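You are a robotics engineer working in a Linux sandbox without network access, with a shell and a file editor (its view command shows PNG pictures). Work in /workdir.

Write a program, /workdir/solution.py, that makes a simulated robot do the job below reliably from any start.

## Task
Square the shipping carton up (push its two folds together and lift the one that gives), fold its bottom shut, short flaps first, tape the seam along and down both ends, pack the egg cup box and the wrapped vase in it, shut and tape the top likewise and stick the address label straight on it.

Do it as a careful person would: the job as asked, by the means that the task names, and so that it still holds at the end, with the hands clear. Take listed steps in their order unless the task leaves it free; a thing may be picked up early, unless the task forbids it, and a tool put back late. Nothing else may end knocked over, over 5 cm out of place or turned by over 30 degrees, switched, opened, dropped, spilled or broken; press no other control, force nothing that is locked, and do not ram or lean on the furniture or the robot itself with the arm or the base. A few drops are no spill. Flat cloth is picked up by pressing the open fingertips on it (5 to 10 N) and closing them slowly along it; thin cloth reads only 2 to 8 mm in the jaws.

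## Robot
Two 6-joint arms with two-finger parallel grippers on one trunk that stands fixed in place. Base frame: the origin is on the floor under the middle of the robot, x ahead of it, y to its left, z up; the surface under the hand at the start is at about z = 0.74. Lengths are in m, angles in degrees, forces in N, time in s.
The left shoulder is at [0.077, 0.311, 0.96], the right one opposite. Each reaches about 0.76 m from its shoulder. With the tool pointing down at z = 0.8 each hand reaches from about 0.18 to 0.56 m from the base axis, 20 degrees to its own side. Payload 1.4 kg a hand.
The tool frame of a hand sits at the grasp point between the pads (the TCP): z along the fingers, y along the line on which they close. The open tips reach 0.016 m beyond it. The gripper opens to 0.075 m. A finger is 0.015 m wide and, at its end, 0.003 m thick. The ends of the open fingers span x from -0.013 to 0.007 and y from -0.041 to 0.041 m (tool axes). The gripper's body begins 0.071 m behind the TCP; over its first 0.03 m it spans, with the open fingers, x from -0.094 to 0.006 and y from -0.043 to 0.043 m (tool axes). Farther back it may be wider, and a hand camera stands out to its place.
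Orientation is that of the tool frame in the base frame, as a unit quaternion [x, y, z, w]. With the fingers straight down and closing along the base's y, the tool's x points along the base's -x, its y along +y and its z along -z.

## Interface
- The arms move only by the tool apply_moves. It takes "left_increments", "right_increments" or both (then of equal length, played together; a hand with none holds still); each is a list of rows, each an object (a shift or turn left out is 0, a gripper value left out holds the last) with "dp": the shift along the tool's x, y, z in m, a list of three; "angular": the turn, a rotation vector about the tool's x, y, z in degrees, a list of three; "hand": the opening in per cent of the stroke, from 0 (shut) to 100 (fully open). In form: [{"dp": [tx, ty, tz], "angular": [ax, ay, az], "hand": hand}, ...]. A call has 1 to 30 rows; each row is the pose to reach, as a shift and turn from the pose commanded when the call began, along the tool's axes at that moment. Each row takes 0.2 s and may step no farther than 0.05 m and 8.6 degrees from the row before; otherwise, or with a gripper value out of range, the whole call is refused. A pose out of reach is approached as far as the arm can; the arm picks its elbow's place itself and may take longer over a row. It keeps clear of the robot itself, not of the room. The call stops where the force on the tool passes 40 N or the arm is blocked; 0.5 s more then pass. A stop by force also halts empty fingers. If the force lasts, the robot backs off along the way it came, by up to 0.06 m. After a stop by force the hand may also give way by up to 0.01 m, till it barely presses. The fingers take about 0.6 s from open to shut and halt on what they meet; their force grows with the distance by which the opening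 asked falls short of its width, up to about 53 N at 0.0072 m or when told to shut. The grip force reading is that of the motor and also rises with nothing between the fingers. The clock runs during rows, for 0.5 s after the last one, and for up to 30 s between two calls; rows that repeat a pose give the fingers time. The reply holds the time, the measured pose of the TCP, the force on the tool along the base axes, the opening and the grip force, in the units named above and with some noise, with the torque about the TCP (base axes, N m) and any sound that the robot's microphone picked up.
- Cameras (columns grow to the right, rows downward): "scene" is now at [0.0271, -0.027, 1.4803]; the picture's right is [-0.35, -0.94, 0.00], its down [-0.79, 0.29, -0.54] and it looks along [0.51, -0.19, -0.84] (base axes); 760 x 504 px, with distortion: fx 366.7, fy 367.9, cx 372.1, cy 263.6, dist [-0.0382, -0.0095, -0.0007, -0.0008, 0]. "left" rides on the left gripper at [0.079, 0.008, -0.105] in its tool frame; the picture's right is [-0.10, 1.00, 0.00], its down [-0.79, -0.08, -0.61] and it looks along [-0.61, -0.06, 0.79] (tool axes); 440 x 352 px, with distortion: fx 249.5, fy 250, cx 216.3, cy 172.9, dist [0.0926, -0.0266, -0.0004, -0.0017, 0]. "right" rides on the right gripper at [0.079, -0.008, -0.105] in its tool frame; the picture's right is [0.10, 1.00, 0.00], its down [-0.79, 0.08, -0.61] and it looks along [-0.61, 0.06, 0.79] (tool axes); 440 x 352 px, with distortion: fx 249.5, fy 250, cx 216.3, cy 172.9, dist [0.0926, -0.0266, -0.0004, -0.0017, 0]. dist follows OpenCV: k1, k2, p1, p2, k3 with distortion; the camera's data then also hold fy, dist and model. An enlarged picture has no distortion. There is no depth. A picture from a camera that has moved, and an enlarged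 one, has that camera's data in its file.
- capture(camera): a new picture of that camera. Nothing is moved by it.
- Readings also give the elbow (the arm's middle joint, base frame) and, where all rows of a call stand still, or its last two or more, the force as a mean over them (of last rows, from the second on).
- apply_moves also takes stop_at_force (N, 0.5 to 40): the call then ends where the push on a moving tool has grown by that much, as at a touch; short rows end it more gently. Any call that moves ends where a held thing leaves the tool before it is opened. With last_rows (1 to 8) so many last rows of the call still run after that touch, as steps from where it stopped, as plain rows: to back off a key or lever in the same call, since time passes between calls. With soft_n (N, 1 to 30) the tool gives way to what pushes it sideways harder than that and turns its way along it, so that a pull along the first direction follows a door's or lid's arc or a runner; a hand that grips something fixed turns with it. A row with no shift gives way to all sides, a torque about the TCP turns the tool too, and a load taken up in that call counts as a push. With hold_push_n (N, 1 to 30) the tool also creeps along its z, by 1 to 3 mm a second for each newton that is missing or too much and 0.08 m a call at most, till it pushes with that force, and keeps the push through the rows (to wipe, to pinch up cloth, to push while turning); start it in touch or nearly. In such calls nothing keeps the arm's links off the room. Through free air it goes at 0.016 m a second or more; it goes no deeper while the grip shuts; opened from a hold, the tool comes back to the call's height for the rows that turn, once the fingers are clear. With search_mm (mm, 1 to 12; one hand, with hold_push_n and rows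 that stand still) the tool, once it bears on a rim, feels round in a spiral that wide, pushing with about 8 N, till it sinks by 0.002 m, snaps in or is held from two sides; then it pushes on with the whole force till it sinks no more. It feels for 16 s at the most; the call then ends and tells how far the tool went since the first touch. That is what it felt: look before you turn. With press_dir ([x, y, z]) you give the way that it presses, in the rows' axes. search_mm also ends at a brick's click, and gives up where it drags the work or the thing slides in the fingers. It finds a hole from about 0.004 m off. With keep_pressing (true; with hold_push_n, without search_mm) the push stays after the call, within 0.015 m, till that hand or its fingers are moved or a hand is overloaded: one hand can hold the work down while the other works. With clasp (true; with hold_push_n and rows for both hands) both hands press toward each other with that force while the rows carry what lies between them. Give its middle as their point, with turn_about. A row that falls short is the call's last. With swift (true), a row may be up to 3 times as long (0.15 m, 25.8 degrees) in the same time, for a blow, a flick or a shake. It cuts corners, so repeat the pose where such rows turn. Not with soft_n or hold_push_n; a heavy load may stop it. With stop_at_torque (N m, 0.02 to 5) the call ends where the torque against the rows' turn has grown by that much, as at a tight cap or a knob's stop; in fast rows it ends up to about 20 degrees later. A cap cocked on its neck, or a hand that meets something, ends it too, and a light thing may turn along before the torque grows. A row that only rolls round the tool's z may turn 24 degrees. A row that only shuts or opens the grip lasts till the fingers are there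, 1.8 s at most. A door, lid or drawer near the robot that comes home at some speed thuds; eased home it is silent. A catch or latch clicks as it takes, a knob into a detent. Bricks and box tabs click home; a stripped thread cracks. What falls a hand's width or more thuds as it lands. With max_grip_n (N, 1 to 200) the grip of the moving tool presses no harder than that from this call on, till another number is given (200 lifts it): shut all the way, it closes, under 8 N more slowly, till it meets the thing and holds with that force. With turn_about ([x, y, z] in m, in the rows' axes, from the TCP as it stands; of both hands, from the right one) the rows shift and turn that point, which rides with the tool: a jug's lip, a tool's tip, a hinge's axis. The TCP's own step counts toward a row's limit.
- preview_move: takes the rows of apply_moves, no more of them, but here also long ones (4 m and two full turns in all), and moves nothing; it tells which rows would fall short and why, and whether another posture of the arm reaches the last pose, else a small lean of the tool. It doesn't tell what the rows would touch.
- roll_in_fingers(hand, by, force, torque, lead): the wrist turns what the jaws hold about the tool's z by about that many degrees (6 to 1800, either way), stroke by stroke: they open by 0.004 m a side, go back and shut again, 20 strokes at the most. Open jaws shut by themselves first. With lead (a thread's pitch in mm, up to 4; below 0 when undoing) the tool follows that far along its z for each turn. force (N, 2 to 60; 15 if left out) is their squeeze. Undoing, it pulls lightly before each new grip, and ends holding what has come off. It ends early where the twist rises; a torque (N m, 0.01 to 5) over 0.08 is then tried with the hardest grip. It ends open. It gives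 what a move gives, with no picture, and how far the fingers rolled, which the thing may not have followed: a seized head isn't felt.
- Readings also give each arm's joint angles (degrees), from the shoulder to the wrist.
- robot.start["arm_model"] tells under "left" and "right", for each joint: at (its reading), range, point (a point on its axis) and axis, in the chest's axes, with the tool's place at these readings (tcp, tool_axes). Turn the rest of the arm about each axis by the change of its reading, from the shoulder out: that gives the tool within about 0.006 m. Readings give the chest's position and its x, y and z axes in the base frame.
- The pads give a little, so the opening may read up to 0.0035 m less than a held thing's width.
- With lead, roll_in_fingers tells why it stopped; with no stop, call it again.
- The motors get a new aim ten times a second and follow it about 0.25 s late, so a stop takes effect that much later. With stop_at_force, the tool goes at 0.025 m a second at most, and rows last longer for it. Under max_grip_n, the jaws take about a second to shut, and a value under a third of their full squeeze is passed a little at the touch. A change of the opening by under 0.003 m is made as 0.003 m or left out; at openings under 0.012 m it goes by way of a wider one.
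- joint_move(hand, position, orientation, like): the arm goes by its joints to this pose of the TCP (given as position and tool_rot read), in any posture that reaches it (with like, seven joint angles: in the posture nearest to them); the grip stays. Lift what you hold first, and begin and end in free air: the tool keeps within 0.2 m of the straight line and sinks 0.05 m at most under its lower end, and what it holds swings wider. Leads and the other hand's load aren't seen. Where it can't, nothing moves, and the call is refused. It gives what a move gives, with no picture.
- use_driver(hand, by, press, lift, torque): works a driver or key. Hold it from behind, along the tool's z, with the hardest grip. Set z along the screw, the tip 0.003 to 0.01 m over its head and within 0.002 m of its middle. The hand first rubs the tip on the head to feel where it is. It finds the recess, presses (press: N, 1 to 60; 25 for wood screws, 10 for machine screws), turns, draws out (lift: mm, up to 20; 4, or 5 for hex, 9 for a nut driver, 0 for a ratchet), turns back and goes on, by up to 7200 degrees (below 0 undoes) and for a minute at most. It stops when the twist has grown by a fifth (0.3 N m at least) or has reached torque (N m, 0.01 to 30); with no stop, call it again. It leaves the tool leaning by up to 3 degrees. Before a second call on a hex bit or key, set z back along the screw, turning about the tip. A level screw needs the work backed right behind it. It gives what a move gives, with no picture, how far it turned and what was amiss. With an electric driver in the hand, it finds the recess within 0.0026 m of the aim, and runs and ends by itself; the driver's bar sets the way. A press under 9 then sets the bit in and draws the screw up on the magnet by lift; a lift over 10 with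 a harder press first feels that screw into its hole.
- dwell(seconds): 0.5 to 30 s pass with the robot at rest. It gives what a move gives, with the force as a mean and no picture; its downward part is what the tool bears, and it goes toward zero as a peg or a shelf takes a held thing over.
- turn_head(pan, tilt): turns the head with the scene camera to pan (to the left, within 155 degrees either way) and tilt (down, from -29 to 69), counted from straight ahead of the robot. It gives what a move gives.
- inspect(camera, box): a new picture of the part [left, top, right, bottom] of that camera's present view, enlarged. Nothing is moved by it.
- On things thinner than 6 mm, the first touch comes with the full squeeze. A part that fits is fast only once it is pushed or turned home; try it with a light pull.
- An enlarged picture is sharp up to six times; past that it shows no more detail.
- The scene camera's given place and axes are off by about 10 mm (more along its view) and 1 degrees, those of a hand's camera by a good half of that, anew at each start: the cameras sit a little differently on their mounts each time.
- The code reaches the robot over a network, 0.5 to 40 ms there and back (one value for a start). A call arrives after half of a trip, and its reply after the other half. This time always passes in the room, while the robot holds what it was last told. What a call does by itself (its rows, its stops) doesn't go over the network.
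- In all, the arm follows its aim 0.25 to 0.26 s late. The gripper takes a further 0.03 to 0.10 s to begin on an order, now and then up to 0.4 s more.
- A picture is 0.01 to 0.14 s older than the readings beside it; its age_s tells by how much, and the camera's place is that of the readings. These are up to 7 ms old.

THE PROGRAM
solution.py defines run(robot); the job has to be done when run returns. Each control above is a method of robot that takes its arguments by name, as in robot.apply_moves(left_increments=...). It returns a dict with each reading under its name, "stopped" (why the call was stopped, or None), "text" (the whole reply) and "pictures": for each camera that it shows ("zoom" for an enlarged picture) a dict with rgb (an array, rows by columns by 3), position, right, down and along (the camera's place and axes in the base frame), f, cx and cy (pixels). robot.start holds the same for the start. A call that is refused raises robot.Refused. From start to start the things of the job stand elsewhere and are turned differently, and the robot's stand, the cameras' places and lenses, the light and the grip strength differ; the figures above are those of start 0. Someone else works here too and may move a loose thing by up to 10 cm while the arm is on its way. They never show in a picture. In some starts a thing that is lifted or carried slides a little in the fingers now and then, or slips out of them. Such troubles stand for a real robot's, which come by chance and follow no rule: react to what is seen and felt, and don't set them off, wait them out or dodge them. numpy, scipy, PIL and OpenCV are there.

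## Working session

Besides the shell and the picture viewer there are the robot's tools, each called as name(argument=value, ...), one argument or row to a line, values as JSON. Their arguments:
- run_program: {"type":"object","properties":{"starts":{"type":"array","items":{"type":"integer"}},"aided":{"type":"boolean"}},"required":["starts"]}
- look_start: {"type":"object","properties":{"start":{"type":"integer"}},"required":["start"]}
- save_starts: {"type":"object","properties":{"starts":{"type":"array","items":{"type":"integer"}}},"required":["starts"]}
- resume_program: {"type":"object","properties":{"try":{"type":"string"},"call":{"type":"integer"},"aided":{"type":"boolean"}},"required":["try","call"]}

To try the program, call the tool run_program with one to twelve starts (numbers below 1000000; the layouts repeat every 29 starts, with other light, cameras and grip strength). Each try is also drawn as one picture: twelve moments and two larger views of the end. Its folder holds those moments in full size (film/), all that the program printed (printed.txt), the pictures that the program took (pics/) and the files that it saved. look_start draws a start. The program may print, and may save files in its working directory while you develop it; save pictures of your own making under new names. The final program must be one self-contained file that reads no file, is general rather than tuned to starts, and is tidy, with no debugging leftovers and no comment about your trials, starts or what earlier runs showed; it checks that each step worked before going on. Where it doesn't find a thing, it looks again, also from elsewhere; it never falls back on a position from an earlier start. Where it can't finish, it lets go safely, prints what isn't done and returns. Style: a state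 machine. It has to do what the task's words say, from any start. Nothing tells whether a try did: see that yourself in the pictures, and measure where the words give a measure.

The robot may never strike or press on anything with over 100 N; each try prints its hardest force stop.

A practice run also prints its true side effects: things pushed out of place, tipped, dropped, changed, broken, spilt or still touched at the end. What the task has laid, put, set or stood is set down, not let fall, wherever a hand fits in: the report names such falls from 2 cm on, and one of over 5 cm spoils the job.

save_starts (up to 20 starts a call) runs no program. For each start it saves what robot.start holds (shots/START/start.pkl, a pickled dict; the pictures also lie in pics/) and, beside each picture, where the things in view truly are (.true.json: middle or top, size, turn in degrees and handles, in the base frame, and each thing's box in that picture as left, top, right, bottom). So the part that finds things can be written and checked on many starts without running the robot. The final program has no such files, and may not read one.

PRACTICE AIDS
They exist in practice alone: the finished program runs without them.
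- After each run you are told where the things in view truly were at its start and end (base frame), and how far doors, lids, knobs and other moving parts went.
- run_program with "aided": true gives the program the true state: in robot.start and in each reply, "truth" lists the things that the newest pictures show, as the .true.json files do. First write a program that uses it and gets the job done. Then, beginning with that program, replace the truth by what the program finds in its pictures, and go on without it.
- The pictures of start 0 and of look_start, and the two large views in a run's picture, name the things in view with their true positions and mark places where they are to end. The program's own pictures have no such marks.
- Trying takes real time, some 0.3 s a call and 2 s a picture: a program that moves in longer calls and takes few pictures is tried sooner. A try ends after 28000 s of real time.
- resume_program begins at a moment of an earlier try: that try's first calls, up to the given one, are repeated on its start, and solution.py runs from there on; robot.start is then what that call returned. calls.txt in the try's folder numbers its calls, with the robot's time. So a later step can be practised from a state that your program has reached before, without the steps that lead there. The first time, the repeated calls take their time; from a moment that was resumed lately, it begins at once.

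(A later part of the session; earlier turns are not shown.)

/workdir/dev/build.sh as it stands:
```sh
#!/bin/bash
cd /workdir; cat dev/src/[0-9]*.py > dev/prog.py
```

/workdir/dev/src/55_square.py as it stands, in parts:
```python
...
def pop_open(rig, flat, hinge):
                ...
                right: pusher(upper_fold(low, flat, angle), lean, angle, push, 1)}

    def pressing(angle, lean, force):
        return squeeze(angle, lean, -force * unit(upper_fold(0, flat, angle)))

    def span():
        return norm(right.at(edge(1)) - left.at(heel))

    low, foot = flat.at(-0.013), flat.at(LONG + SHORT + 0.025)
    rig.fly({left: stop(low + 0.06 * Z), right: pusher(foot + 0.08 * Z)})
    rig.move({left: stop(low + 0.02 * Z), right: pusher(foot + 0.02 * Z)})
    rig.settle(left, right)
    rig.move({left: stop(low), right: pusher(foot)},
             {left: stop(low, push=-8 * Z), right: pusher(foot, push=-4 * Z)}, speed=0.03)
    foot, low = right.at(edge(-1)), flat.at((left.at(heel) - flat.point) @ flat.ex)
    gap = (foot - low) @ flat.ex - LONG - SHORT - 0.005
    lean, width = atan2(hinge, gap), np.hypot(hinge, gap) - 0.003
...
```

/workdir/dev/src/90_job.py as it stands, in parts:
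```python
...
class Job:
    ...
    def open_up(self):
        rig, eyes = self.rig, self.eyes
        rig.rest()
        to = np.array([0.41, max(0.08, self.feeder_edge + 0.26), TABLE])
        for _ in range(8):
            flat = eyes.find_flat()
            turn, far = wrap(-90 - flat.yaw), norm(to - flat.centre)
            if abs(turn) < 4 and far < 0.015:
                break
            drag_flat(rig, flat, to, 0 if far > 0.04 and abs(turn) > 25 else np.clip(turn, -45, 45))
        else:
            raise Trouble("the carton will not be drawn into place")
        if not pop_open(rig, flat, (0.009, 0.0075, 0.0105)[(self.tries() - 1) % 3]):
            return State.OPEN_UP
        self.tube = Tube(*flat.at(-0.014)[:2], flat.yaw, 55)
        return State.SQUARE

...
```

```bash
cd /workdir; sed -i 's/low, foot = flat.at(-0.013), flat.at(LONG + SHORT + 0.025)/low, foot = flat.at(-0.011), flat.at(LONG + SHORT + 0.026)/' dev/src/55_square.py; sed -i 's/(0.009, 0.0075, 0.0105)/(0.0095, 0.008, 0.011)/' dev/src/90_job.py; sh dev/build.sh; echo '{"snap":{},"visits":4,"film":1,"away":1}' > dev/cfg.json; cat dev/src/60_flaps.py dev/src/70_tape.py dev/src/80_label.py; sed -n 60,75p runs/102_start15/trace.txt | cut -c1-150; sed -n 40,54p runs/102_start15/trace.txt | cut -c1-150
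```

```text
# ------------------------------------------------------------------- skills: the standing carton

def fold_short_flaps(rig, box, hold):
    """Bend both short flaps far in, so that they spring back level; the lesser angle reached."""
    point = np.array([0.003, 0, 0.016])

    def hinge(arm):
        return box.at(-arm.side * LONG / 2, -arm.side * 0.004, box.high)

    def tips(angle, force=0.0, off=0.0, up=0.0):
        pitch, leg = np.interp(angle, (0, 90, 130), (40, 55, 60)), {}
        for arm in rig.arms:
            inward = arm.side * box.ex
            along, onto = sin(angle) * inward + cos(angle) * Z, cos(angle) * inward - sin(angle) * Z
            axes = frame(cos(14) * (cos(pitch) * inward - sin(pitch) * Z) + sin(14) * box.ey,
                         x=-sin(pitch) * inward - cos(pitch) * Z)
            leg[arm] = Goal(hinge(arm) + 0.045 * along - (0.004 + off) * onto + up * Z, axes, 0, force * onto, point)
        return leg

    rig.fly(tips(0, 0, 0.05, 0.04))
    rig.move(tips(0, 0, 0.02))
    rig.settle(*rig.arms)
    rig.move(tips(0), speed=0.04)
    rig.track(*[tips(angle, force) for angle, force in (
        (10, 1), (20, 1.5), (30, 2), (45, 2), (60, 2.5), (75, 3), (90, 3), (105, 3), (120, 3.5), (135, 4),
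        (150, 4.5), (150, 4.5))], speed=0.04)
    rig.wait(hold)
    reached = min(atan2(arm.side * (arm.at(point) - hinge(arm)) @ box.ex, (arm.at(point) - hinge(arm))[2]) % 360
                  for arm in rig.arms)
    rig.relax()
    rig.move(tips(130, 2), tips(110, 1), tips(90), tips(70, 0, 0.02), tips(30, 0, 0.05, 0.04), speed=0.08)
    rig.rest()
    return reached


def swivel(rig, box, to):
    """Pinch the upright back flap and slide the carton round till it stands as `to` does."""
    arm = rig.left

    def pinch(part, up=0.0, width=None):
        place = box.toward(to, part)
        return {arm: Goal(place.at(-0.03, SHORT / 2 + 0.0015, box.high + 0.05 + up), aim(place.yaw, 42), width)}

    rig.fly(pinch(0, 0.052, 0.053))
    rig.settle(arm)
    rig.track(pinch(0), speed=0.08)
    rig.settle(arm)
    rig.jaws(arm, 0, force=20)
    check_pinched(arm)
    rig.move(*[pinch(part) for part in np.linspace(0, 1, 7)[1:]], speed=0.08, turn=25)
    rig.settle(arm)
    rig.jaws(arm, 0.045)
    rig.move(pinch(1, 0.055))
    rig.rest(arm)


def fold_long_flaps(rig, box, hold):
    """Fold both long flaps down on the short ones; how far above the hinges the higher tip stayed."""
    def tips(inward, up, force=0.0):
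        angle = max(0, atan2(inward, up))
        return {arm: Goal(box.at(0, arm.side * (0.075 + 0.002 * cos(angle) - inward), box.high + 0.003 + up),
                          aim(box.yaw - 48 * arm.side, 35), 0,
                          -force * (arm.side * cos(angle) * box.ey + sin(angle) * Z), TIP) for arm in rig.arms}

    rig.fly(tips(-0.04, 0.1))
    rig.move(tips(-0.025, 0.046))
    rig.settle(*rig.arms)
    rig.track(tips(-0.01, 0.046), tips(0, 0.046), speed=0.04)
    rig.track(tips(0.008, 0.046, 3), tips(0.02, 0.045, 5), tips(0.032, 0.04, 5.5), tips(0.041, 0.031, 5.5),
              tips(0.047, 0.021, 5.5), tips(0.049, 0.011, 5.5), tips(0.049, 0.002, 6), tries=2, speed=0.04)
    rig.move(tips(0.049, 0, 8))
    rig.wait(hold)
    short = max(arm.at(TIP)[2] for arm in rig.arms) - TABLE - box.high
    rig.relax()
    rig.move(tips(0.046, 0.012, 2), tips(0.04, 0.03), tips(0.02, 0.06), tips(-0.04, 0.09), speed=0.08)
    rig.rest()
    return short


def swing(rig, box, to, force):
    """Take the shut carton between two fingertips and slide it round till it stands as `to` does."""
    def tips(part, off=0.0, press=0.0, up=0.0):
        place = box.toward(to, part)
        return {arm: Goal(place.at(0, arm.side * (0.0765 + off), box.high - 0.055 + up),
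                          aim(place.yaw - 58 * arm.side, 40), 0, -arm.side * press * place.ey, TIP)
                for arm in rig.arms}

    rig.fly(tips(0, 0.05, 0, 0.1))
    rig.move(tips(0, 0.025))
    rig.settle(*rig.arms)
    rig.move(tips(0), tips(0, 0, force), speed=0.04)
    rig.track(*[tips(part, 0, force) for part in (0.25, 0.5, 0.75, 1, 1)], speed=0.06, turn=20, bearing=True)
    rig.move(tips(1), tips(1, 0.025), speed=0.05)
    rig.relax()
    rig.move(tips(1, 0.05, 0, 0.1))
    rig.rest()


def turn_over(rig, box):
    """Lift the carton between two fingertips on its long walls and roll it onto its taped bottom."""
    def tip(arm, pitch, high, angle, off=0.0, force=0.0, lean=12):
        way = cos(pitch) * box.ex - sin(pitch) * Z
        return Goal(box.at(0, arm.side * (0.0745 + off), high),
                    frame(sin(lean) * way - arm.side * cos(lean) * box.ey,
                          x=cos(325 - angle) * box.ex + sin(325 - angle) * Z),
                    0, force * (0.047 * Z - arm.side * box.ey), TIP)

    def room(arm, pitch):
        goals = tip(arm, pitch, before, 0, 0.02), tip(arm, pitch, 0.155, 30), tip(arm, pitch, after, 180, 0.02)
        return min(arm.room(goal.point, goal.axes, TIP) for goal in goals) - abs(pitch - 50) / 20

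    def tips(*pose, **more):
        return {arm: tip(arm, pitch, *pose, **more) for arm, pitch in pitches.items()}

    before, after, force = 0.106, 0.075, 9.5
    pitches = {arm: max(range(20, 81, 5), key=lambda pitch: room(arm, pitch)) for arm in rig.arms}
    rig.fly(tips(0.2, 0, 0.05, lean=30))
    rig.move(tips(before + 0.02, 0, 0.025, lean=20), tips(before, 0, 0.015))
    rig.settle(*rig.arms)
    rig.move(tips(before, 0), tips(before, 0, 0, force), speed=0.04)
    rig.move(*[tips(high, angle, 0, force) for high, angle in (
        (0.13, 0), (0.155, 30), (0.155, 90), (0.15, 150), (0.125, 180), (after + 0.015, 180))], speed=0.06, turn=25)
    rig.move(tips(after - 0.002, 180, 0, force), tips(after, 180), tips(after, 180, 0.02), speed=0.04)
    rig.relax()
    rig.move(tips(after + 0.03, 175, 0.04, lean=18), tips(0.2, 120, 0.05, lean=30))
    rig.rest()

# ------------------------------------------------------------------------------- skills: taping

def lower_tip(width):
    return np.array([0, -width / 2, 0.016])


def at_handle(gun, tilt):
    """The open hand across the gun's handle, its lower fingertip down by the table."""
    point = gun.at(HeldGun.OUT, 0.016 + 0.014 * sin(tilt), 0.013 - 0.014 * cos(tilt))
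    return Goal(point, frame(sin(tilt) * gun.ey - cos(tilt) * Z, x=-gun.ex), OPEN, at=lower_tip(OPEN))


def handle_tilt(arm, gun, most=35, room=5):
    """The least tilt at which the hand reaches the handle, or None.

    Up to 35 degrees, the handle turns flat in the jaws when it is lifted.
    """
    for tilt in np.linspace(31, most, 5):
        goal = at_handle(gun, tilt)
        if arm.room(goal.point, goal.axes, goal.at) >= room:
            return tilt
    return None


def drag_gun(rig, gun, shift, turn):
    """Press a fingertip on the roll and slide the gun; pressed off its middle, it turns as it goes."""
    arm, way = rig.right, unit(shift)
    aside = np.clip(turn / (7000 * norm(shift)), -0.04, 0.04) * np.cross(way, Z)
    outward = unit((gun.point - arm.base) * (1, 1, 0))
    lead = shift if way @ outward > 0 else 0
    goal = arm.first_in_reach([Goal(gun.at(0.004, 0, Gun.TOP) + aside + along * way + lead,
                                    aim(yaw_of(outward), pitch, 90), at=TIP)
                               for along in (-0.022, 0.022, 0.032) for pitch in range(55, 19, -5)], room=4)

    def tip(part, up=0.0, press=0.0, pull=0.0):
        point = goal.point - lead + part * shift + up * (Z - outward / 2)
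        return {arm: Goal(point, goal.axes, 0, pull * way - press * Z, TIP)}

    rig.fly(tip(0, 0.08))
    rig.move(tip(0, 0.02))
    rig.settle(arm)
    rig.move(tip(0), tip(0, 0, 7), speed=0.04)
    rig.track(*[tip(part, 0, 7, 3.3) for part in (0.5, 1, 1)], speed=0.04, bearing=True)
    rig.move(tip(1, 0, 7))
    rig.relax()
    rig.move(tip(1), tip(1, 0.08), speed=0.08)
    rig.rest(arm)


def leave_handle(rig, gun):
    arm = rig.right
    point = arm.aimed(lower_tip(0.04)) + 0.002 * Z
    rig.move(*[{arm: Goal(point, width=width, at=lower_tip(width))} for width in (0.045, 0.055, 0.065, OPEN)],
             speed=0.03, max_grip_n=200)
    rig.move(*[{arm: Goal(arm.aimed() - back * gun.ey + up * Z)}
               for back, up in ((0.02, 0.012), (0.05, 0.085), (0.13, 0.18))], speed=0.1)
    rig.rest(arm)


def lift_gun(rig, gun, tilt):
    arm, goal = rig.right, at_handle(gun, tilt)

    def short_of(back, up):
        return {arm: Goal(goal.point - back * gun.ey + up * Z, goal.axes, OPEN, at=goal.at)}

    rig.fly({arm: Goal([0.5, -0.38, 0.98], aim(0, 45), OPEN)}, short_of(0.055, 0.09))
    rig.move(short_of(0.025, 0.022), speed=0.1)
    rig.settle(arm)
    rig.track(short_of(0.02, 0.004), short_of(0.01, 0.001), short_of(0, 0), tries=2, within=0.003, speed=0.04)
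    rig.move(*[{arm: Goal(goal.point, width=width, push=-3 * Z, at=lower_tip(width))}
               for width in (0.066, 0.057, 0.048, 0.042)], speed=0.02)
    rig.jaws(arm, 0)
    if not 0.016 < arm.width < 0.048:
        leave_handle(rig, gun)
        raise Trouble("the fingers missed the tape gun's handle")
    start = arm.aimed()
    arm.weight, arm.weight_at = 3.7, np.array([0.085, -0.018, 0.005])
    rig.go(arm, start + 0.07 * Z - 0.025 * gun.ey, speed=0.06)
    if arm.width > 0.03:
        rig.go(arm, start + 0.004 * Z, speed=0.04)
        arm.weight = 0
        leave_handle(rig, gun)
        raise Trouble("the tape gun's handle does not turn flat in the jaws")
    rig.go(arm, start + 0.15 * Z - 0.07 * gun.ey, speed=0.08)
    rig.fly({arm: Goal([0.5, -0.25, 1.05], aim(40, 0))})


def lay_gun(rig, held, place, tilt):
    """Stand the gun on the edge of its roll, let it sink onto its side and let go."""
    arm = rig.right
    axes = rot(place.ex, tilt) @ rot(Z, place.yaw) @ held.axes.T
    handle = held.axes.T @ -held.origin + (0, Gun.RADIUS, Gun.MIDDLE)

    def tilted(angle, up=0.0, back=0.0, **more):
        point = place.at(0, -Gun.RADIUS - back, up) + rot(place.ex, angle) @ rot(Z, place.yaw) @ handle
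        return {arm: Goal(point, axes, **more)}

    rig.relax()
    rig.fly({arm: Goal([0.45, -0.3, 1.08], aim(30, 0))}, tilted(tilt, 0.1, 0.03))
    rig.settle(arm)
    rig.move(tilted(tilt, 0.035), speed=0.06)
    rig.settle(arm)
    rig.move(tilted(tilt, 0.012), speed=0.03)
    arm.weight = 0
    arm.relax()
    rig.move(tilted(tilt, 0.005, push=Z), speed=0.03)
    rig.jaws(arm, 0, force=6)
    rig.move(tilted(tilt / 2, push=0.5 * Z), tilted(0), speed=0.03)
    leave_handle(rig, place)


class Taping:
    """Rolls tape up the carton's far end, along the seam and down the near end, feeling for the edges.

    The left hand holds the long flaps down, first ahead of the roller and then behind it.
    """

    RADIUS = 0.0125

    def __init__(self, rig, box, held):
        self.rig, self.box, self.held = rig, box, held

    def roller(self, along, up, lean=0, ahead=0.0, down=0.0):
        """The roller's axle along the seam and above it, the gun leaning ahead and pushing."""
        box = self.box
        return {self.rig.right: Goal(box.at(along, 0, box.high + 0.001 + up),
                                     aim(box.yaw + 90, 0, -lean) @ self.held.swing.T,
                                     push=-ahead * box.ex - down * Z, at=self.held.roller)}

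    def where(self):
        offset = self.rig.right.at(self.held.roller) - self.box.at(up=self.box.high + 0.001)
        return offset @ self.box.ex, offset[2]

    def roll(self, *legs, speed=0.03):
        self.rig.track(*legs, speed=speed, turn=20, bearing=True)

    def hold(self, along, across, axes, width):
        rig, arm, point = self.rig, self.rig.left, self.box.at(along, across, self.box.high + 0.003)
        for up in (0.075, 0.04):
            rig.go(arm, point + up * Z, axes, width, at=TIP)
            rig.settle(arm)
        rig.move({arm: Goal(point + 0.015 * Z, at=TIP)}, {arm: Goal(point, push=-14 * Z, at=TIP)}, speed=0.04)

    def unhold(self):
        arm = self.rig.left
        self.rig.move({arm: Goal(at=TIP)}, {arm: Goal(arm.aimed() + 0.04 * Z)})
        arm.relax()

    def approach(self):
        self.hold(-0.05, 0, aim(self.box.yaw, 50), 0.045)
        self.rig.move(self.roller(0.155, 0.04), by_joints=True)
        self.rig.settle(self.rig.right)

    def up_the_end(self):
        rig, depth = self.rig, 0.048
        rig.track(self.roller(0.145, -depth), speed=0.08)
        rig.settle(rig.right)
        rig.move(self.roller(0.1155, -depth), self.roller(0.1155, -depth, 0, 4), speed=0.03)
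        self.roll(self.roller(self.where()[0], -depth, 0, 4.5))
        wall = self.where()[0]
        if abs(wall - 0.1155) > 0.025:
            raise Trouble("the roller does not find the carton's end")
        for up in (-0.036, -0.024, *np.arange(-0.012, 0.045, 0.005)):
            self.roll(self.roller(wall, up, 0, 4.5))
            if self.where()[0] < wall - 0.008:
                break
        else:
            raise Trouble("the roller does not find the carton's edge")
        along, up = self.where()
        along, up = min(along, wall - 0.028), max(up, self.RADIUS)
        rig.move(self.roller(along, up), self.roller(along - 0.003, up, 0, 0, 3),
                 self.roller(along - 0.008, up, 0, 0, 7), speed=0.03)
        self.roll(*[self.roller(step, up, 0, 0, 7) for step in np.linspace(along - 0.008, 0.015, 4)[1:]], speed=0.04)

    def along_the_seam(self):
        box, axes, up = self.box, aim(self.box.yaw - 33, 40), self.where()[1]
        self.unhold()
        self.rig.go(self.rig.left, box.at(0.04, 0.2, box.high + 0.06), axes, 0, at=TIP)
        self.roll(*[self.roller(along, up, lean, 0, 7)
                    for along, lean in ((-0.01, 12), (-0.035, 25), (-0.06, 38), (-0.083, 50))], speed=0.04)
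        self.hold(0.055, 0.01, axes, 0)

    def down_the_end(self):
        rig = self.rig
        edge, top = self.where()
        rig.move(self.roller(edge, top, 55, 0, 4))
        for along in np.arange(edge - 0.006, -0.16, -0.006):
            self.roll(self.roller(along, top, 55, 0, 4))
            if self.where()[1] < top - 0.009:
                break
        along = self.where()[0] - 0.003
        rig.move(self.roller(along, top - 0.02, 55, 0, 2), self.roller(along, top - 0.03, 55, -1, 1),
                 self.roller(along, top - 0.033, 55, -4.5), speed=0.03)
        along, up = self.where()
        if up > top - 0.02:
            raise Trouble("the roller does not get over the carton's edge")
        self.roll(*[self.roller(along, step, 58, -5)
                    for step in np.linspace(up, top - self.RADIUS - 0.072, 5)[1:]])

    def cut(self):
        """Lean the gun back till its blade takes the tape, and lift both hands off."""
        rig, (along, up) = self.rig, self.where()
        bias = rig.right.bias
        rig.heard("snap")
        for lean in (50, 44, 38, 32, 25, 18):
            self.roll(self.roller(along, up, lean, -5))
            if rig.heard("snap"):
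                break
        rig.right.bias = bias
        rig.move(self.roller(along, up, lean), self.roller(along - 0.04, up + 0.01, lean), speed=0.04)
        self.unhold()
        rig.go(rig.left, rig.left.aimed() + 0.15 * Y + 0.04 * Z)
        rig.rest(rig.left)
        rig.move(self.roller(along - 0.04, 0.06, 20), speed=0.1)


# ---------------------------------------------------------------------------- skills: the label

PINCH = 0.014
FIRST_CREASE = np.array([0, 0, 0.016 - PINCH + Label.STRIP])


def under_label(width, roll, deep=PINCH):
    """The point of the lower finger on which the label's edge lies."""
    return np.array([0, -width / 2 * np.sign(roll), 0.016 - deep])


def raised(far_end, place, angle):
    """Where the crease beside the fingers is, with the label's far end down and the rest raised."""
    return far_end - 2 * Label.STRIP * (cos(angle) * place.ex - sin(angle) * Z)


def peel_label(rig, label):
    """Lift the label's overhanging end with one finger, pinch it and peel the rest off the feeder.

    Tells which way the hand is rolled.
    """
    arm = rig.right
    crease = label.centre - Label.STRIP / 2 * label.ex

    def edge(angle, back=0.0, up=0.0, width=0.042):
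        point = crease - Label.STRIP * (cos(angle) * label.ex - sin(angle) * Z) - back * label.ex + up * Z
        return {arm: Goal(point, aim(label.yaw, pitch, roll), width, at=under_label(width, roll))}

    def room(pitch, roll):
        return min(arm.room(label.centre - 0.07 * label.ex + up * Z, aim(label.yaw, pitch, roll)) for up in (0, 0.09))

    pitch, roll = max(itertools.product((40, 45, 50, 55), (90, -90)),
                      key=lambda pose: min(room(*pose), 12) - abs(pose[0] - 43) / 5 - pose[1] / 900)
    rig.fly(edge(0, 0, 0.09))
    rig.move(edge(0, 0.022, 0.02))
    rig.settle(arm)
    rig.track(edge(0, 0.02, -0.005), edge(0, 0, -0.005), speed=0.04)
    rig.settle(arm, within=0.002)
    rig.track(*[edge(pitch * part) for part in (0.33, 0.66, 0.9)], speed=0.03)
    rig.move(*[edge(pitch * 0.9, width=width) for width in (0.03, 0.02, 0.01, 0)], speed=0.02, max_grip_n=20)
    rig.wait(1)
    far_end = label.centre + (Label.LENGTH / 2 + 0.004) * label.ex
    rig.move(*[{arm: Goal(raised(far_end, label, angle), at=FIRST_CREASE)} for angle in (15, 30, 45)], speed=0.04)
    rig.go(arm, arm.aimed() + 0.06 * Z, speed=0.08)
    return roll


def lay_label(rig, place, roll):
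    """Lay the label down from its far end on, pin it with the left hand and let go of it."""
    left, right = rig.arms
    far_end = place.centre + Label.LENGTH / 2 * place.ex

    def lowered(angle, up=0.0):
        return {right: Goal(raised(far_end, place, angle) + up * Z, aim(place.yaw, 35, roll), at=FIRST_CREASE)}

    rig.move(lowered(45, 0.06), by_joints=True)
    rig.track(lowered(45, 0.012), speed=0.06)
    rig.settle(right, within=0.002)
    rig.track(lowered(45), lowered(30, -0.002), lowered(15, -0.004), lowered(0, -0.003), speed=0.03)
    press_on(rig, place, 0.035)
    tip = right.aimed(TIP)
    rig.move(*[{right: Goal(tip, width=width, at=under_label(width, roll, 0))} for width in (0.008, 0.016, 0.024)],
             speed=0.03, max_grip_n=200)
    rig.go(right, right.aimed() - 0.035 * place.ex + 0.005 * Z, speed=0.03)
    rig.go(right, right.aimed() - 0.02 * place.ex + 0.08 * Z)
    right.relax()
    rig.rest(right)
    for along in (0, -0.04):
        press_on(rig, place, along)
    rig.move({left: Goal(at=TIP)}, {left: Goal(left.aimed() + 0.05 * Z)})
    rig.rest(left)


def press_on(rig, place, along):
    arm, point = rig.left, place.centre + along * place.ex
    rig.go(arm, arm.aimed() + 0.015 * Z)
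    rig.fly({arm: Goal(point + 0.03 * Z, aim(place.yaw - 55, 55), 0, at=TIP)})
    rig.settle(arm)
    rig.move({arm: Goal(point, at=TIP)}, {arm: Goal(point, push=-6 * Z, at=TIP)}, speed=0.04)


85 take_hold:1186 | l [0.583,0.169,0.873] d[1,0,-6] r0 F[3,-1,0] w74.9
86 take_hold:1186 | l [0.578,0.17,0.871] d[-4,1,-8] r1 F[0,0,-1] w74.9
87 item_under ([0.606, 0.183], 79) wrapped vase err [2.0, 0.0] -0.4
88 take_hold:1198 | l [0.594,0.188,0.795] d[-4,2,-4] r1 F[-1,-1,0] w74.9
89 take_hold:1199 | l [0.595,0.187,0.812] d[-2,1,-2] r1 F[-3,0,-1] w74.9
90 take_hold:1200 | l [0.608,0.185,0.756] d[3,1,2] r1 F[-1,0,0] w74.9
91 take_hold:1203 | l [0.608,0.184,0.755] d[4,0,1] r1 F[-1,1,1] w59.9
92 take_hold:1204 | l [0.604,0.184,0.771] d[2,0,1] r0 F[-2,1,2] w46.7
93 lift:1212 | l [0.597,0.185,0.877] d[0,0,-2] r0 F[-3,0,-3] w46.6
94 set_down:1239 | l [0.418,0.486,0.834] d[-2,-4,-10] r2 F[2,2,-1] w46.6
95 set_down:1241 | l [0.421,0.493,0.783] d[1,3,4] r2 F[0,0,-1] w46.6
96 set_down:1243 | l [0.421,0.49,0.755] d[1,0,1] r1 F[0,0,0] w46.6
97 set_down:1244 | l [0.42,0.491,0.771] d[1,0,1] r1 F[-1,-1,2] w74.6
98 set_down:1245 | l [0.403,0.481,0.864] d[3,-2,0] r1 F[0,1,0] w74.6
99 item_under ([0.417, 0.489], 41) wrapped vase err [-1.0, 5.0] -0.3
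== OPEN_UP 101
== CLEAR 62
63 clear:1939 | l [0.211,0.556,1.008] d[1,-4,8] r1 F[1,2,1] w75.0
65 find_item ([0.602, 0.185], 79) wrapped vase err [-0.0, 1.0] -1.3
66 take_hold:1185 | l [0.581,0.169,0.862] d[-2,0,-1] r1 F[-5,0,-1] w75.0
67 item_under ([0.603, 0.182], 79) wrapped vase err [1.0, -2.0] -0.7
68 take_hold:1198 | l [0.594,0.184,0.799] d[-2,-1,1] r1 F[-1,0,1] w75.0
69 take_hold:1200 | l [0.598,0.185,0.749] d[-4,1,-5] r1 F[-1,0,0] w75.0
70 take_hold:1203 | l [0.612,0.183,0.76] d[10,-1,6] r2 F[-3,0,-1] w60.0
71 take_hold:1204 | l [0.609,0.184,0.776] d[8,0,6] r2 F[-2,1,1] w49.3
72 lift:1212 | l [0.602,0.185,0.843] d[0,1,0] r0 F[0,0,-1] w34.6
73 recover:1923 | l [0.602,0.185,0.843] d[0,0,-1] r0 F[3,0,0] w25.6
74 recover:1923 | r [0.209,-0.561,0.999] d[0,0,0] r0 F[0,0,0] w0.0
75 recover:1923 | l [0.6,0.185,0.88] d[3,0,-3] r1 F[1,0,0] w0.0
76 recover:1923 | r [0.202,-0.546,1.033] d[1,0,0] r1 F[0,0,-2] w0.0
77 recover:1923 | l [0.331,0.358,1.005] d[1,-2,5] r1 F[1,-1,2] w0.0 | r [0.329,-0.361,1.001] d[-1,-1,1] r0 F[1,-1,1] w0.0
```

resume_program(
  try="107_start0",
  call=168,
  aided=true,
)

```text
start 0: the program ran to its end; ended at 316 s after 65 calls; force stops 0; side effects: none; picture: runs/108_start0/film.png
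truly, at the start (base frame, m): shipping carton middle [0.418, -0.008, 0.742], turned -100.0 degrees; egg cup box middle [0.435, 0.176, 0.763], turned -57.0 degrees; shipping carton inside top [0.372, 0.001, 0.813], turned -100.0 degrees; wrapped vase middle [0.605, 0.137, 0.762], turned 7.0 degrees; address label middle [0.317, -0.351, 0.815], turned -76.0 degrees; shipping carton back bottom flap middle [0.305, -0.129, 0.751], turned to 0.0 degrees (shut 90.0, open 0.0); shipping carton back wall middle [0.393, -0.146, 0.751], turned to 178.0 degrees (shut 90.0, open 0.0); shipping carton front bottom flap middle [0.331, 0.008, 0.742], turned to 0.0 degrees (shut 90.0, open 0.0); shipping carton left bottom flap middle [0.34, 0.037, 0.748], turned to 0.0 degrees (shut 90.0, open 0.0); shipping carton back top flap middle [0.48, -0.162, 0.751], turned to 0.0 degrees (shut 90.0, open 0.0); label feeder middle [0.342, -0.344, 0.777], turned -76.0 degrees; shipping carton left wall middle [0.424, 0.022, 0.748], turned to 2.0 degrees (shut 90.0, open 0.0); shipping carton front top flap middle [0.506, -0.024, 0.742], turned to 0.0 degrees (shut 90.0, open 0.0); shipping carton left top flap middle [0.507, 0.006, 0.748], turned to 0.0 degrees (shut 90.0, open 0.0); red tape gun middle [0.593, -0.413, 0.769], turned 114.0 degrees
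truly, at the end (base frame, m): shipping carton middle [0.415, -0.141, 0.742], turned -103.0 degrees; egg cup box middle [0.313, 0.583, 0.763], turned 41.0 degrees; wrapped vase middle [0.415, 0.487, 0.762], turned 41.0 degrees; label feeder middle [0.342, -0.344, 0.777], turned -76.0 degrees; shipping carton right wall middle [0.389, -0.254, 0.812], turned to 78.2 degrees (shut 90.0, open 0.0); shipping carton right bottom flap middle [0.306, -0.236, 0.812], turned to -0.0 degrees (shut 90.0, open 0.0); shipping carton back wall middle [0.408, -0.169, 0.883], turned to 101.8 degrees (shut 90.0, open 0.0); shipping carton back bottom flap middle [0.322, -0.149, 0.884], turned to -2.8 degrees (shut 90.0, open 0.0); shipping carton right top flap middle [0.472, -0.272, 0.812], turned to 0.7 degrees (shut 90.0, open 0.0); shipping carton back top flap middle [0.495, -0.188, 0.883], turned to -0.9 degrees (shut 90.0, open 0.0); red tape gun middle [0.593, -0.413, 0.769], turned 114.0 degrees; shipping carton front bottom flap middle [0.328, -0.122, 0.743], turned to 1.3 degrees (shut 90.0, open 0.0); shipping carton left wall middle [0.434, -0.056, 0.813], turned to 78.2 degrees (shut 90.0, open 0.0); shipping carton left bottom flap middle [0.351, -0.037, 0.813], turned to 0.0 degrees (shut 90.0, open 0.0); shipping carton left top flap middle [0.517, -0.074, 0.813], turned to -0.1 degrees (shut 90.0, open 0.0)
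truly, parts that move: shipping carton back bottom flap turns from 90 (shut) to 0 (open) degrees: 0 at the start, -15.1 to 0 on the way, -2.8 at the end; shipping carton back wall turns from 90 (shut) to 0 (open) degrees: 178 at the start, 45 to 178 on the way, 101.8 at the end; shipping carton front bottom flap turns from 90 (shut) to 0 (open) degrees: 0 at the start, 0 to 1.3 on the way, 1.3 at the end; shipping carton left bottom flap turns from 90 (shut) to 0 (open) degrees: 0 at the start, 0 to 0 on the way, 0 at the end; shipping carton back top flap turns from 90 (shut) to 0 (open) degrees: 0 at the start, -1.1 to 0 on the way, -0.9 at the end; shipping carton left wall turns from 90 (shut) to 0 (open) degrees: 2 at the start, 2 to 135.1 on the way, 78.2 at the end; shipping carton front top flap turns from 90 (shut) to 0 (open) degrees: 0 at the start, 0 to 2.3 on the way, 1.1 at the end; shipping carton left top flap turns from 90 (shut) to 0 (open) degrees: 0 at the start, -0.1 to 0 on the way, -0.1 at the end
resumed 107_start0/ck168_SQUARE_215.7.state
Trouble while trying to stand the carton up: the right hand cannot reach [ 0.49 -0.02  0.97].
Trouble while trying to stand the carton up: the right fingers missed the flap.
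Trouble while trying to stand the carton up: the right fingers missed the flap.
Trouble while trying to stand the carton up: the right fingers missed the flap.
 SQUARE@168 STAND_UP@171 STAND_UP@185 STAND_UP@201 STAND_UP@219 -> STAND_UP 231 133s lw=78 front [0.415, -0.141, 0.742] -103/0
```

```bash
cd /workdir; cat dev/src/48_eyes.py | sed -n 1,215p; sed -n 1,22p runs/108_start0/trace.txt | cut -c1-150
```

```text
# ------------------------------------------------------------------------------ finding things

class Eyes:
    """Takes pictures and finds the things of the job in them."""

    TILT = 57
    PANS = (0, 20, -20)

    def __init__(self, rig):
        self.rig, self.pan, self.backdrop = rig, None, None
        self.lenses = {name: (shot["f"], shot["cx"], shot["cy"], *shot["rgb"].shape[1::-1])
                       for name, shot in rig.robot.start["pictures"].items()}
        self.mounts, self.greys = {name: np.zeros(6) for name in self.lenses}, {}

    def picture(self, arm=None, box=None):
        camera = arm.name if arm else "scene"
        box = box or [0, 0, *self.lenses[camera][3:]]
        shot = self.rig.call("inspect", camera=camera, box=box)["pictures"]["zoom"]
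        if camera not in self.greys:
            self.greys[camera] = table_grey(shot["rgb"])
        picture = Picture(shot, self.greys[camera], arm)
        picture.place(self.mounts[camera])
        if not arm:
            picture.hide(link for arm in self.rig.arms for link in arm.links())
        return picture

    def overview(self, pan=0):
        if pan != self.pan:
            self.rig.call("turn_head", pan=pan, tilt=self.TILT)
        picture = self.picture()
        self.pan, self.head = pan, picture.given
        return picture

    def look(self, point, size):
        """An enlarged picture from the head, `size` wide at the point."""
        f, cx, cy, width, height = self.lenses["scene"]
        x, y, z = (point - self.head[0]) @ self.head[1]
        half = min(size * f / z / width, 1) * np.array([width, height]) / 2
        middle = np.clip([cx + f * x / z, cy + f * y / z], half, [width, height] - half)
        return self.picture(box=[int(value) for value in (*(middle - half), *(middle + half))])

    def search(self, name, guesses, measure):
        """Try the guesses that an overview gives, turning the head if none of them holds."""
        for pan in self.PANS:
            for guess in itertools.islice(guesses(self.overview(pan)), 3):
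                found = measure(guess)
                if found:
                    if pan:
                        self.overview()
                    return found
        self.overview()
        raise Trouble(f"the {name} is not to be seen")

    @staticmethod
    def patches(picture, mask, high, length, width):
        """The patches on the table that are of about this size, the likeliest first."""
        def misfit(blob):
            return abs(np.log(max(blob.length, 1e-3) / length)) + abs(np.log(max(blob.width, 1e-3) / width))

        return sorted((blob for blob in picture.blobs(mask, TABLE + high)
                       if 0.1 < blob.centre[0] < 1 and abs(blob.centre[1]) < 0.8 and misfit(blob) < 1),
                      key=misfit)

    # The carton

    def card(self, picture):
        score = picture.coloured(BROWN)
        if self.backdrop and not picture.arm:
            score[picture.borrow(*self.backdrop)] = 0
        return score

    def note_backdrop(self, flat):
        """Remember what else is brown, so that it is not taken for the carton."""
        picture = self.overview()
        other = (picture.coloured(BROWN) > 0) > cv2.dilate(picture.outline(flat.shape()), disc(4))
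        self.backdrop = picture.matrix, cv2.dilate(other.astype(np.uint8), disc(3))

    def measure_tube(self, guess, free=True):
        picture = self.look(guess.centre + 0.04 * Z, 0.7)
        score, fits = self.card(picture), []
        for angle in (guess.angle, 2, 45, 85) if free else (guess.angle,):
            fits.append(picture.fit(score, lambda *values: Tube(*values).shape(),
                                    (*guess.point[:2], guess.yaw, angle), (0.03, 0.03, 10, 15 if free else 0.1)))
        fit = max(fits, key=lambda fit: fit.fill - fit.spill)
        if fit.fill < 0.9 or fit.spill > 0.15:
            return None
        tube = Tube(*fit.values)
        return tube if free else self.right_way_round(picture, tube)

    @staticmethod
    def right_way_round(picture, flat):
        """The slits between the flaps of a flat carton show which fold is which."""
        def slit(along):
            across = np.r_[np.linspace(-0.11, -0.065, 12), np.linspace(0.065, 0.11, 12)]
            values = picture.sample(picture.value, np.array(
                [[flat.at(along + step, side, 0.011) for side in across]
                 for step in np.linspace(-0.01, 0.01, 21)]))
            return np.mean(1 - values.min(0) / np.median(values, axis=0))

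        if slit(SHORT) > slit(LONG):
            return flat
        return Tube(*flat.at(LONG + SHORT)[:2], wrap(flat.yaw + 180))

    def find_flat(self):
        def guesses(picture):
            for blob in self.patches(picture, self.card(picture) > 0, 0.007, 0.345, 0.25):
                yield Tube(*(blob.centre - 0.17 * heading(blob.yaw))[:2], blob.yaw)

        return self.search("flat carton", guesses, lambda guess: self.measure_tube(guess, free=False))

    def find_tube(self, guess):
        """The lying carton, however far it is open."""
        def guesses(picture):
            for blob in self.patches(picture, self.card(picture) > 0, 0.05, 0.33, 0.3):
                yield Tube(*(guess.point + blob.centre - guess.centre)[:2], guess.yaw, guess.angle)

        return self.measure_tube(guess) or self.search("carton", guesses, self.measure_tube)

    def measure_box(self, guess):
        def box(x, y, yaw, skew, *flaps):
            return Box(x, y, yaw, guess.high, skew, flaps)

        picture = self.look(guess.at(up=0.11), 0.62)
        score = self.card(picture)
        fit = picture.fit(score, lambda *values: box(*values, guess.skew, *guess.flaps).shape(),
                          (*guess.point[:2], guess.yaw), (0.03, 0.03, 15))
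        fit = picture.fit(score, lambda *values: box(*values).shape(),
                          (*fit.values, guess.skew, *guess.flaps), (0.006, 0.006, 4, 3, 14, 14, 14, 14))
        return box(*fit.values) if fit.fill > 0.85 and fit.spill < 0.15 else None

    def find_box(self, guess):
        def guesses(picture):
            for blob in self.patches(picture, self.card(picture) > 0, guess.high / 2, 0.26, 0.22)[:1]:
                for turn in (0, 45, -45):
                    yield Box(*blob.centre[:2], guess.yaw + turn, guess.high, guess.skew, guess.flaps)

        return self.measure_box(guess) or self.search("standing carton", guesses, self.measure_box)

    # The wares, the label and the tape gun

    @staticmethod
    def wrapping(picture, ware):
        score = picture.coloured(ware.colour)
        if ware is VASE:
            score[picture.coloured(BROWN) > -0.5] = 0
        return score

    def item_guesses(self, picture, ware):
        mask = cv2.morphologyEx((self.wrapping(picture, ware) > 0).astype(np.uint8), cv2.MORPH_OPEN, disc(2))
        if ware is VASE:
            reach = 0.028 * picture.scale(picture.on_plane(np.array(picture.shape[::-1]) / 2, TABLE))
            band = (picture.coloured(BROWN) > -0.5) & (cv2.dilate(mask, disc(reach)) > 0)
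            mask = cv2.morphologyEx(mask | band, cv2.MORPH_CLOSE, disc(2))
        for blob in self.patches(picture, mask, 0.025, ware.size[0] + 0.01, ware.size[1] + 0.015):
            yield Item(ware, *blob.centre[:2], blob.yaw)

    def measure_item(self, guess, picture=None):
        ware = guess.ware
        picture = picture or self.look(guess.centre, 0.35)
        score = self.wrapping(picture, ware)
        fit = max((picture.fit(score, lambda *values: Item(ware, *values).shape(),
                               (*guess.point[:2], guess.yaw + turn), (0.015, 0.015, 20), prior=3)
                   for turn in (0, 60, -60)), key=lambda fit: fit.fill - fit.spill)
        return Item(ware, *fit.values) if fit.fill > 0.72 and fit.spill < 0.2 else None

    def find_item(self, ware):
        return self.search(ware.name, lambda picture: self.item_guesses(picture, ware), self.measure_item)

    def item_under(self, arm, guess):
        """The item as the camera of a hand above it sees it, or None."""
        picture = self.picture(arm)
        for guess in itertools.chain([guess], self.item_guesses(picture, guess.ware)):
            found = self.measure_item(guess, picture)
            if found:
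                return found
        return None

    @staticmethod
    def paper(picture, point):
        score = np.maximum(picture.white(), picture.coloured(RED))
        return cv2.morphologyEx(score, cv2.MORPH_CLOSE, disc(0.007 * picture.scale(point)))

    def measure_label(self, guess):
        picture, high = self.look(guess.centre, 0.3), guess.centre[2] - TABLE
        fit = picture.fit(self.paper(picture, guess.centre), lambda *values: Label(*values, high).shape(),
                          (*guess.point[:2], guess.yaw), (0.015, 0.015, 10), prior=3)
        if fit.fill < 0.88 or fit.spill > 0.2:
            return None
        label = Label(*fit.values, high)
        near, far = picture.sample(picture.coloured(RED), np.array(
            [[label.at(along, across, high) for across in np.linspace(-0.032, 0.032, 17)]
             for along in (-0.05, 0.05)])).mean(1)
        return label if far > near else Label(*label.point[:2], wrap(label.yaw + 180), high)

    def find_label(self):
        def guesses(picture):
            mask = self.paper(picture, np.array([0.45, 0, TABLE])) > 0
            for blob in self.patches(picture, mask, Label.ON_FEEDER, Label.LENGTH, Label.WIDTH):
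                yield Label(*blob.centre[:2], blob.yaw)

        return self.search("label", guesses, self.measure_label)

    def measure_gun(self, guess):
        picture = self.look(guess.at(0.05, 0, 0.04), 0.5)
        fit = picture.fit(picture.coloured(RED), lambda *values: Gun(*values).shape(),
                          (*guess.point[:2], guess.yaw), (0.015, 0.015, 8), prior=3)
        return Gun(*fit.values) if fit.fill > 0.8 and fit.spill < 0.25 else None

    def find_gun(self):
        def guesses(picture):
            score = picture.coloured(RED)
            for hub in self.patches(picture, score > 0, Gun.MIDDLE + 0.025, 0.076, 0.076):
                yield max((Gun(*hub.centre[:2], yaw) for yaw in range(-180, 180, 6)),
                          key=lambda gun: (score * picture.outline(gun.shape())).sum())

== SQUARE 168
169 find_tube ([0.432, 0.12], -90) angle 92 err [-0.0, -1.0] -1.2 lw=92 front [0.432, 0.021, 0.742] -89/0
== STAND_UP 171
172 stand_up:1437 | r [0.262,-0.054,0.944] d[-5,-1,-3] r1 F[2,1,1] w45.4
173 stand_up:1439 | r [0.28,-0.026,0.895] d[-2,-3,-7] r2 F[0,-2,0] w45.4
174 stand_up:1440 | r [0.282,-0.021,0.904] d[1,2,2] r1 F[-1,0,1] w45.4
175 stand_up:1441 | r [0.328,0.012,0.894] d[1,5,5] r1 F[-2,-1,2] w45.4
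176 stand_up:1442 | r [0.327,0.007,0.891] d[0,0,2] r1 F[0,0,0] w45.4
177 stand_up:1443 | r [0.33,0.008,0.903] d[3,1,14] r4 F[0,0,1] w2.9
177 stand_up:1446 | r [0.33,0.008,0.903] d[3,1,14] r4 F[0,0,1] w2.9
178 recover:1929 | l [0.327,0.364,1.005] d[0,1,0] r0 F[0,-1,0] w0.0
179 recover:1929 | r [0.331,0.008,0.905] d[0,0,2] r1 F[1,0,0] w2.9
180 recover:1929 | l [0.311,0.367,1.041] d[1,1,1] r1 F[0,0,-1] w0.0
181 recover:1929 | r [0.312,-0.014,0.924] d[2,-1,5] r1 F[1,1,-1] w2.9
182 recover:1929 | r [0.297,-0.029,1.006] d[0,-1,3] r1 F[0,-1,-1] w2.9
183 recover:1929 | l [0.33,0.362,0.999] d[0,2,-1] r1 F[0,1,1] w0.0 | r [0.361,-0.365,1.026] d[31,-5,26] r9 F[1,-1,3] w2.9
== STAND_UP 185
186 stand_up:1437 | r [0.263,-0.051,0.948] d[-3,2,1] r1 F[1,2,1] w45.1
187 stand_up:1439 | r [0.279,-0.028,0.89] d[-3,-5,-12] r3 F[1,0,1] w45.1
188 stand_up:1440 | r [0.285,-0.019,0.911] d[3,4,9] r2 F[0,-1,-1] w45.1
189 stand_up:1440 | r [0.284,-0.019,0.913] d[2,4,11] r3 F[-1,1,-2] w45.1
190 stand_up:1440 | r [0.281,-0.021,0.904] d[-1,2,2] r0 F[-1,1,0] w45.1
```

```bash
cd /workdir; cat dev/src/40_vision.py; cat dev/drytest.py
```

```text
# -------------------------------------------------------------------------------------- vision

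Colour = collections.namedtuple("Colour", "hue hue_range saturation value")
BROWN = Colour(34, 13, 0.25, 0.1)
PINK = Colour(352, 14, 0.2, 0.5)
MINT = Colour(112, 42, 0.055, 0.6)
RED = Colour(0, 16, 0.4, 0.3)

Fit = collections.namedtuple("Fit", "values fill spill")
Blob = collections.namedtuple("Blob", "centre yaw length width")


def ramp(values):
    return np.clip(values, -1, 1).astype(np.float32)


def disc(radius):
    return cv2.getStructuringElement(cv2.MORPH_ELLIPSE, (2 * int(radius) + 1,) * 2)


def table_grey(rgb):
    """The colour of the bare table in a picture that mostly shows it."""
    pixels = cv2.blur(rgb, (5, 5)).reshape(-1, 3).astype(float)
    high, low = pixels.max(1), pixels.min(1)
    return np.median(pixels[(high - low < 0.2 * high) & (high > 75) & (high < 215)], axis=0)


class Picture:
    """An undistorted picture with the place of its camera, in colours relative to the table's."""

    def __init__(self, shot, grey, arm=None):
        self.shape, self.arm, self.reading = shot["rgb"].shape[:2], arm, arm and arm.reading
        self.lens = np.array([[shot["f"], 0, shot["cx"]], [0, shot["f"], shot["cy"]], [0, 0, 1]])
        self.given = shot["position"], np.column_stack([shot[name] for name in ("right", "down", "along")])
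        self.place(np.zeros(6))
        smooth = cv2.GaussianBlur((shot["rgb"] / grey).astype(np.float32), (0, 0), 0.9)
        self.hue, self.saturation, self.value = cv2.split(cv2.cvtColor(smooth, cv2.COLOR_RGB2HSV))
        self.hidden = np.zeros(self.shape, bool)
        if arm:
            self.hidden = cv2.dilate(((self.black() > 0) & (self.value < 0.45)).astype(np.uint8), disc(2)) > 0

    def place(self, mount):
        """Correct the camera's given pose by its arm's errors and by a shift and turn on its mount."""
        position, axes = self.given
        if self.arm:
            true_position, true_axes = self.arm.true_pose(self.reading)
            turn = true_axes @ self.arm.read_pose(self.reading[1])[1].T
            position, axes = true_position + turn @ (position - self.reading[0]), turn @ axes
        self.position = position + axes @ mount[:3]
        self.matrix = self.lens @ (axes @ turned(mount[3:])).T

    def project(self, points):
        pixels = (np.asarray(points) - self.position) @ self.matrix.T
        return pixels[..., :2] / np.maximum(pixels[..., 2:], 0.02)

    def on_plane(self, pixels, z):
        rays = np.insert(np.asarray(pixels, float), 2, 1, axis=-1) @ np.linalg.inv(self.matrix).T
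        return self.position + rays * (z - self.position[2]) / np.minimum(rays[..., 2:], -1e-3)

    def scale(self, point):
        """Pixels per metre at this point."""
        return self.lens[0, 0] / max((point - self.position) @ self.matrix[2], 0.02)

    def sample(self, image, points):
        pixels = self.project(points).astype(np.float32).reshape(1, -1, 2)
        values = cv2.remap(image, pixels, None, cv2.INTER_LINEAR)
        return values.reshape(np.shape(points)[:-1])

    def outline(self, parts):
        """The mask of a shape made of convex parts, each given by its corners."""
        mask = np.zeros(self.shape, np.uint8)
        for part in parts:
            corners = np.clip(self.project(part) * 16, -2e5, 2e5).round().astype(np.int32)
            cv2.fillConvexPoly(mask, cv2.convexHull(corners), 1, shift=4)
        return mask

    def hide(self, links):
        """Mark what these rods (end, end, radius) stand before."""
        mask = np.zeros(self.shape, np.uint8)
        for start, end, radius in links:
            for point in np.linspace(start, end, 12):
                if (point - self.position) @ self.matrix[2] > 0.1:
                    cv2.circle(mask, self.project(point).astype(int), int(radius * self.scale(point)), 1, -1)
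        self.hidden |= mask > 0

    def borrow(self, matrix, mask):
        """A mask from another picture taken at the same place, as it lies in this one."""
        mapping = self.matrix @ np.linalg.inv(matrix)
        return cv2.warpPerspective(mask.astype(np.uint8), mapping, self.shape[::-1]) > 0

    def coloured(self, colour):
        """From 1 where the colour surely is to -1 where it surely is not; 0 where unseen."""
        off = np.abs(wrap(self.hue - colour.hue))
        score = ramp(np.minimum.reduce([3 - 3 * off / colour.hue_range,
                                        2 * self.saturation / colour.saturation - 2,
                                        5 * self.value / colour.value - 5]))
        score[self.black() > 0] = -0.3
        score[self.hidden] = 0
        return score

    def black(self):
        return ramp(np.minimum((0.62 - self.value) / 0.1, (0.12 - self.saturation * self.value) / 0.04))

    def white(self):
        score = ramp(np.minimum((self.value - 1.24) / 0.1, (0.2 - self.saturation) / 0.08))
        score[self.hidden] = 0
        return score

    def blobs(self, mask, z):
        """The patches of a mask as rectangles on the level z."""
        outlines, _ = cv2.findContours(mask.astype(np.uint8), cv2.RETR_EXTERNAL, cv2.CHAIN_APPROX_NONE)
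        for outline in (outline for outline in outlines if len(outline) > 20):
            points = self.on_plane(outline[:, 0], z)[:, :2].astype(np.float32)
            centre, sides, yaw = cv2.minAreaRect(points)
            yield Blob(at_height(centre, z), yaw + 90 * (sides[1] > sides[0]), max(sides), min(sides))

    def fit(self, score, shape, start, spread, prior=20):
        """The values for which shape(*values) best covers the score map.

        A value that is one spread from its start costs as much as `prior` square millimetres
        of mismatch.  Also tells how well the shape is filled and how much colour lies round it.
        """
        start, spread = np.asarray(start, float), np.asarray(spread, float)
        scale = self.scale(np.vstack(shape(*start)).mean(0)) / 1000

        def cost(steps):
            covered = self.outline(shape(*(start + steps * spread)))
            return prior * steps @ steps - np.vdot(score, covered.astype(np.float32)) / scale ** 2

        steps = np.zeros(len(start))
        for size in (1.0, -0.4, 0.15):
            simplex = steps + size * np.vstack([np.zeros(len(start)), np.eye(len(start))])
            steps = minimize(cost, steps, method="Nelder-Mead", options={
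                "initial_simplex": simplex, "xatol": 0.02, "fatol": 3, "maxfev": 70 * len(start)}).x
        values = start + steps * spread
        inside = self.outline(shape(*values))
        around = cv2.dilate(inside, disc(12 * scale + 2)) > cv2.dilate(inside, disc(3 * scale + 1))
        seen = score != 0
        return Fit(values, *((score[part] > 0).sum() / max((seen & part).sum(), 0.3 * part.sum(), 1)
                             for part in (inside > 0, around)))


def finger_offset(picture, arm):
    """By how many pixels the shut fingertips lie off their read place, or None if not seen."""
    def wedge(margin):
        return [[arm.at([x, y, z]) for z, xs, half in ((0.016 + margin, (-0.0035, 0.003), 0.003),
                                                       (-0.006, (-0.019, 0.004), 0.008))
                 for x in (xs[0] - margin, xs[1] + margin) for y in (-half - margin, half + margin)]]

    finger, surround = picture.outline(wedge(0)), picture.outline(wedge(0.005))
    behind = picture.outline([[arm.at([x, y, z]) for x in (-0.03, 0.012) for y in (-0.015, 0.015)
                               for z in (-0.006, -0.02)]])
    rim = surround * (1 - finger) * (1 - behind)
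    left, top, width, height = cv2.boundingRect(surround)
    if not rim.any():
        return None
    pattern = (finger / finger.sum() - rim / rim.sum())[top:top + height, left:left + width]
    match = cv2.matchTemplate(picture.black(), pattern.astype(np.float32), cv2.TM_CCORR)
    near = cv2.circle(np.zeros(match.shape, np.uint8), (left, top),
                      int((0.02 if picture.arm else 0.05) * picture.scale(arm.at(TIP))), 1, -1)
    _, best, _, place = cv2.minMaxLoc(match, near)
    return np.subtract(place, (left, top)) if best > 1.3 else None


"run the skills against an ideal robot, print least joint room per source line"
import sys,traceback,collections; sys.path.insert(0,'/workdir/dev')
import prog
from prog import *
class Fake(Rig):
    def __init__(s):
        s.left,s.right=s.arms=Arm('left'),Arm('right'); s.sounds='snap'; s.rooms=collections.OrderedDict()
        for a in s.arms: a.joints=a.solve(np.array([0.33,0.36*a.side,1.0]),aim(-10*a.side,55)); a.reading=(None,a.joints); a.sent=a.joints; a.stay(); a.position,a.axes=a.wanted; a.width=0.004; a.lo,a.hi=a.low,a.high
    def call(s,*a,**k): return {}
    def heard(s,x): return True
    def _send(s,commands,options):
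        f=[f for f in traceback.extract_stack() if f.filename.endswith('prog.py') and f.lineno>Path.row.__code__.co_firstlineno+20]
        for a,rows in commands.items():
            for q,w in rows:
                m=np.r_[q-a.lo,a.hi-q,q[2]-26,max(69+a.side*q[0],35-q[1])]
                if f:
                    k=(f[-1].name,f[-1].lineno,a.name[0]); s.rooms[k]=min(s.rooms.get(k,(99,'')),(round(m.min()),'0- 1- 2- 3- 4- 5- 0+ 1+ 2+ 3+ 4+ 5+ E B'.split()[m.argmin()]))
            a.sent=rows[-1][0]; a.position,a.axes=a.wanted; a.joints=a.solve(*a.wanted)
    def report(s,below=8):
        print('  ',[(k,v) for k,v in s.rooms.items() if v[0]<below]); s.rooms.clear()
def least(f,*a,width=0.004):
    r=Fake(); r.left.width=r.right.width=width
    for arm in r.arms: arm.low=arm.low-30; arm.high=arm.high+30
    try: f(r,*a)
    except Trouble as e: return (-99,'')
    k=min(r.rooms,key=r.rooms.get); return r.rooms[k]+(k[1],k[2])
def t(f,*a,width=0.004):
    r=Fake(); r.left.width=r.right.width=width
    try: f(r,*a)
    except Trouble as e: print('TROUBLE',e,[x.lineno for x in traceback.extract_tb(e.__traceback__)][1:3])
    print(f.__name__,end=''); r.report()
```

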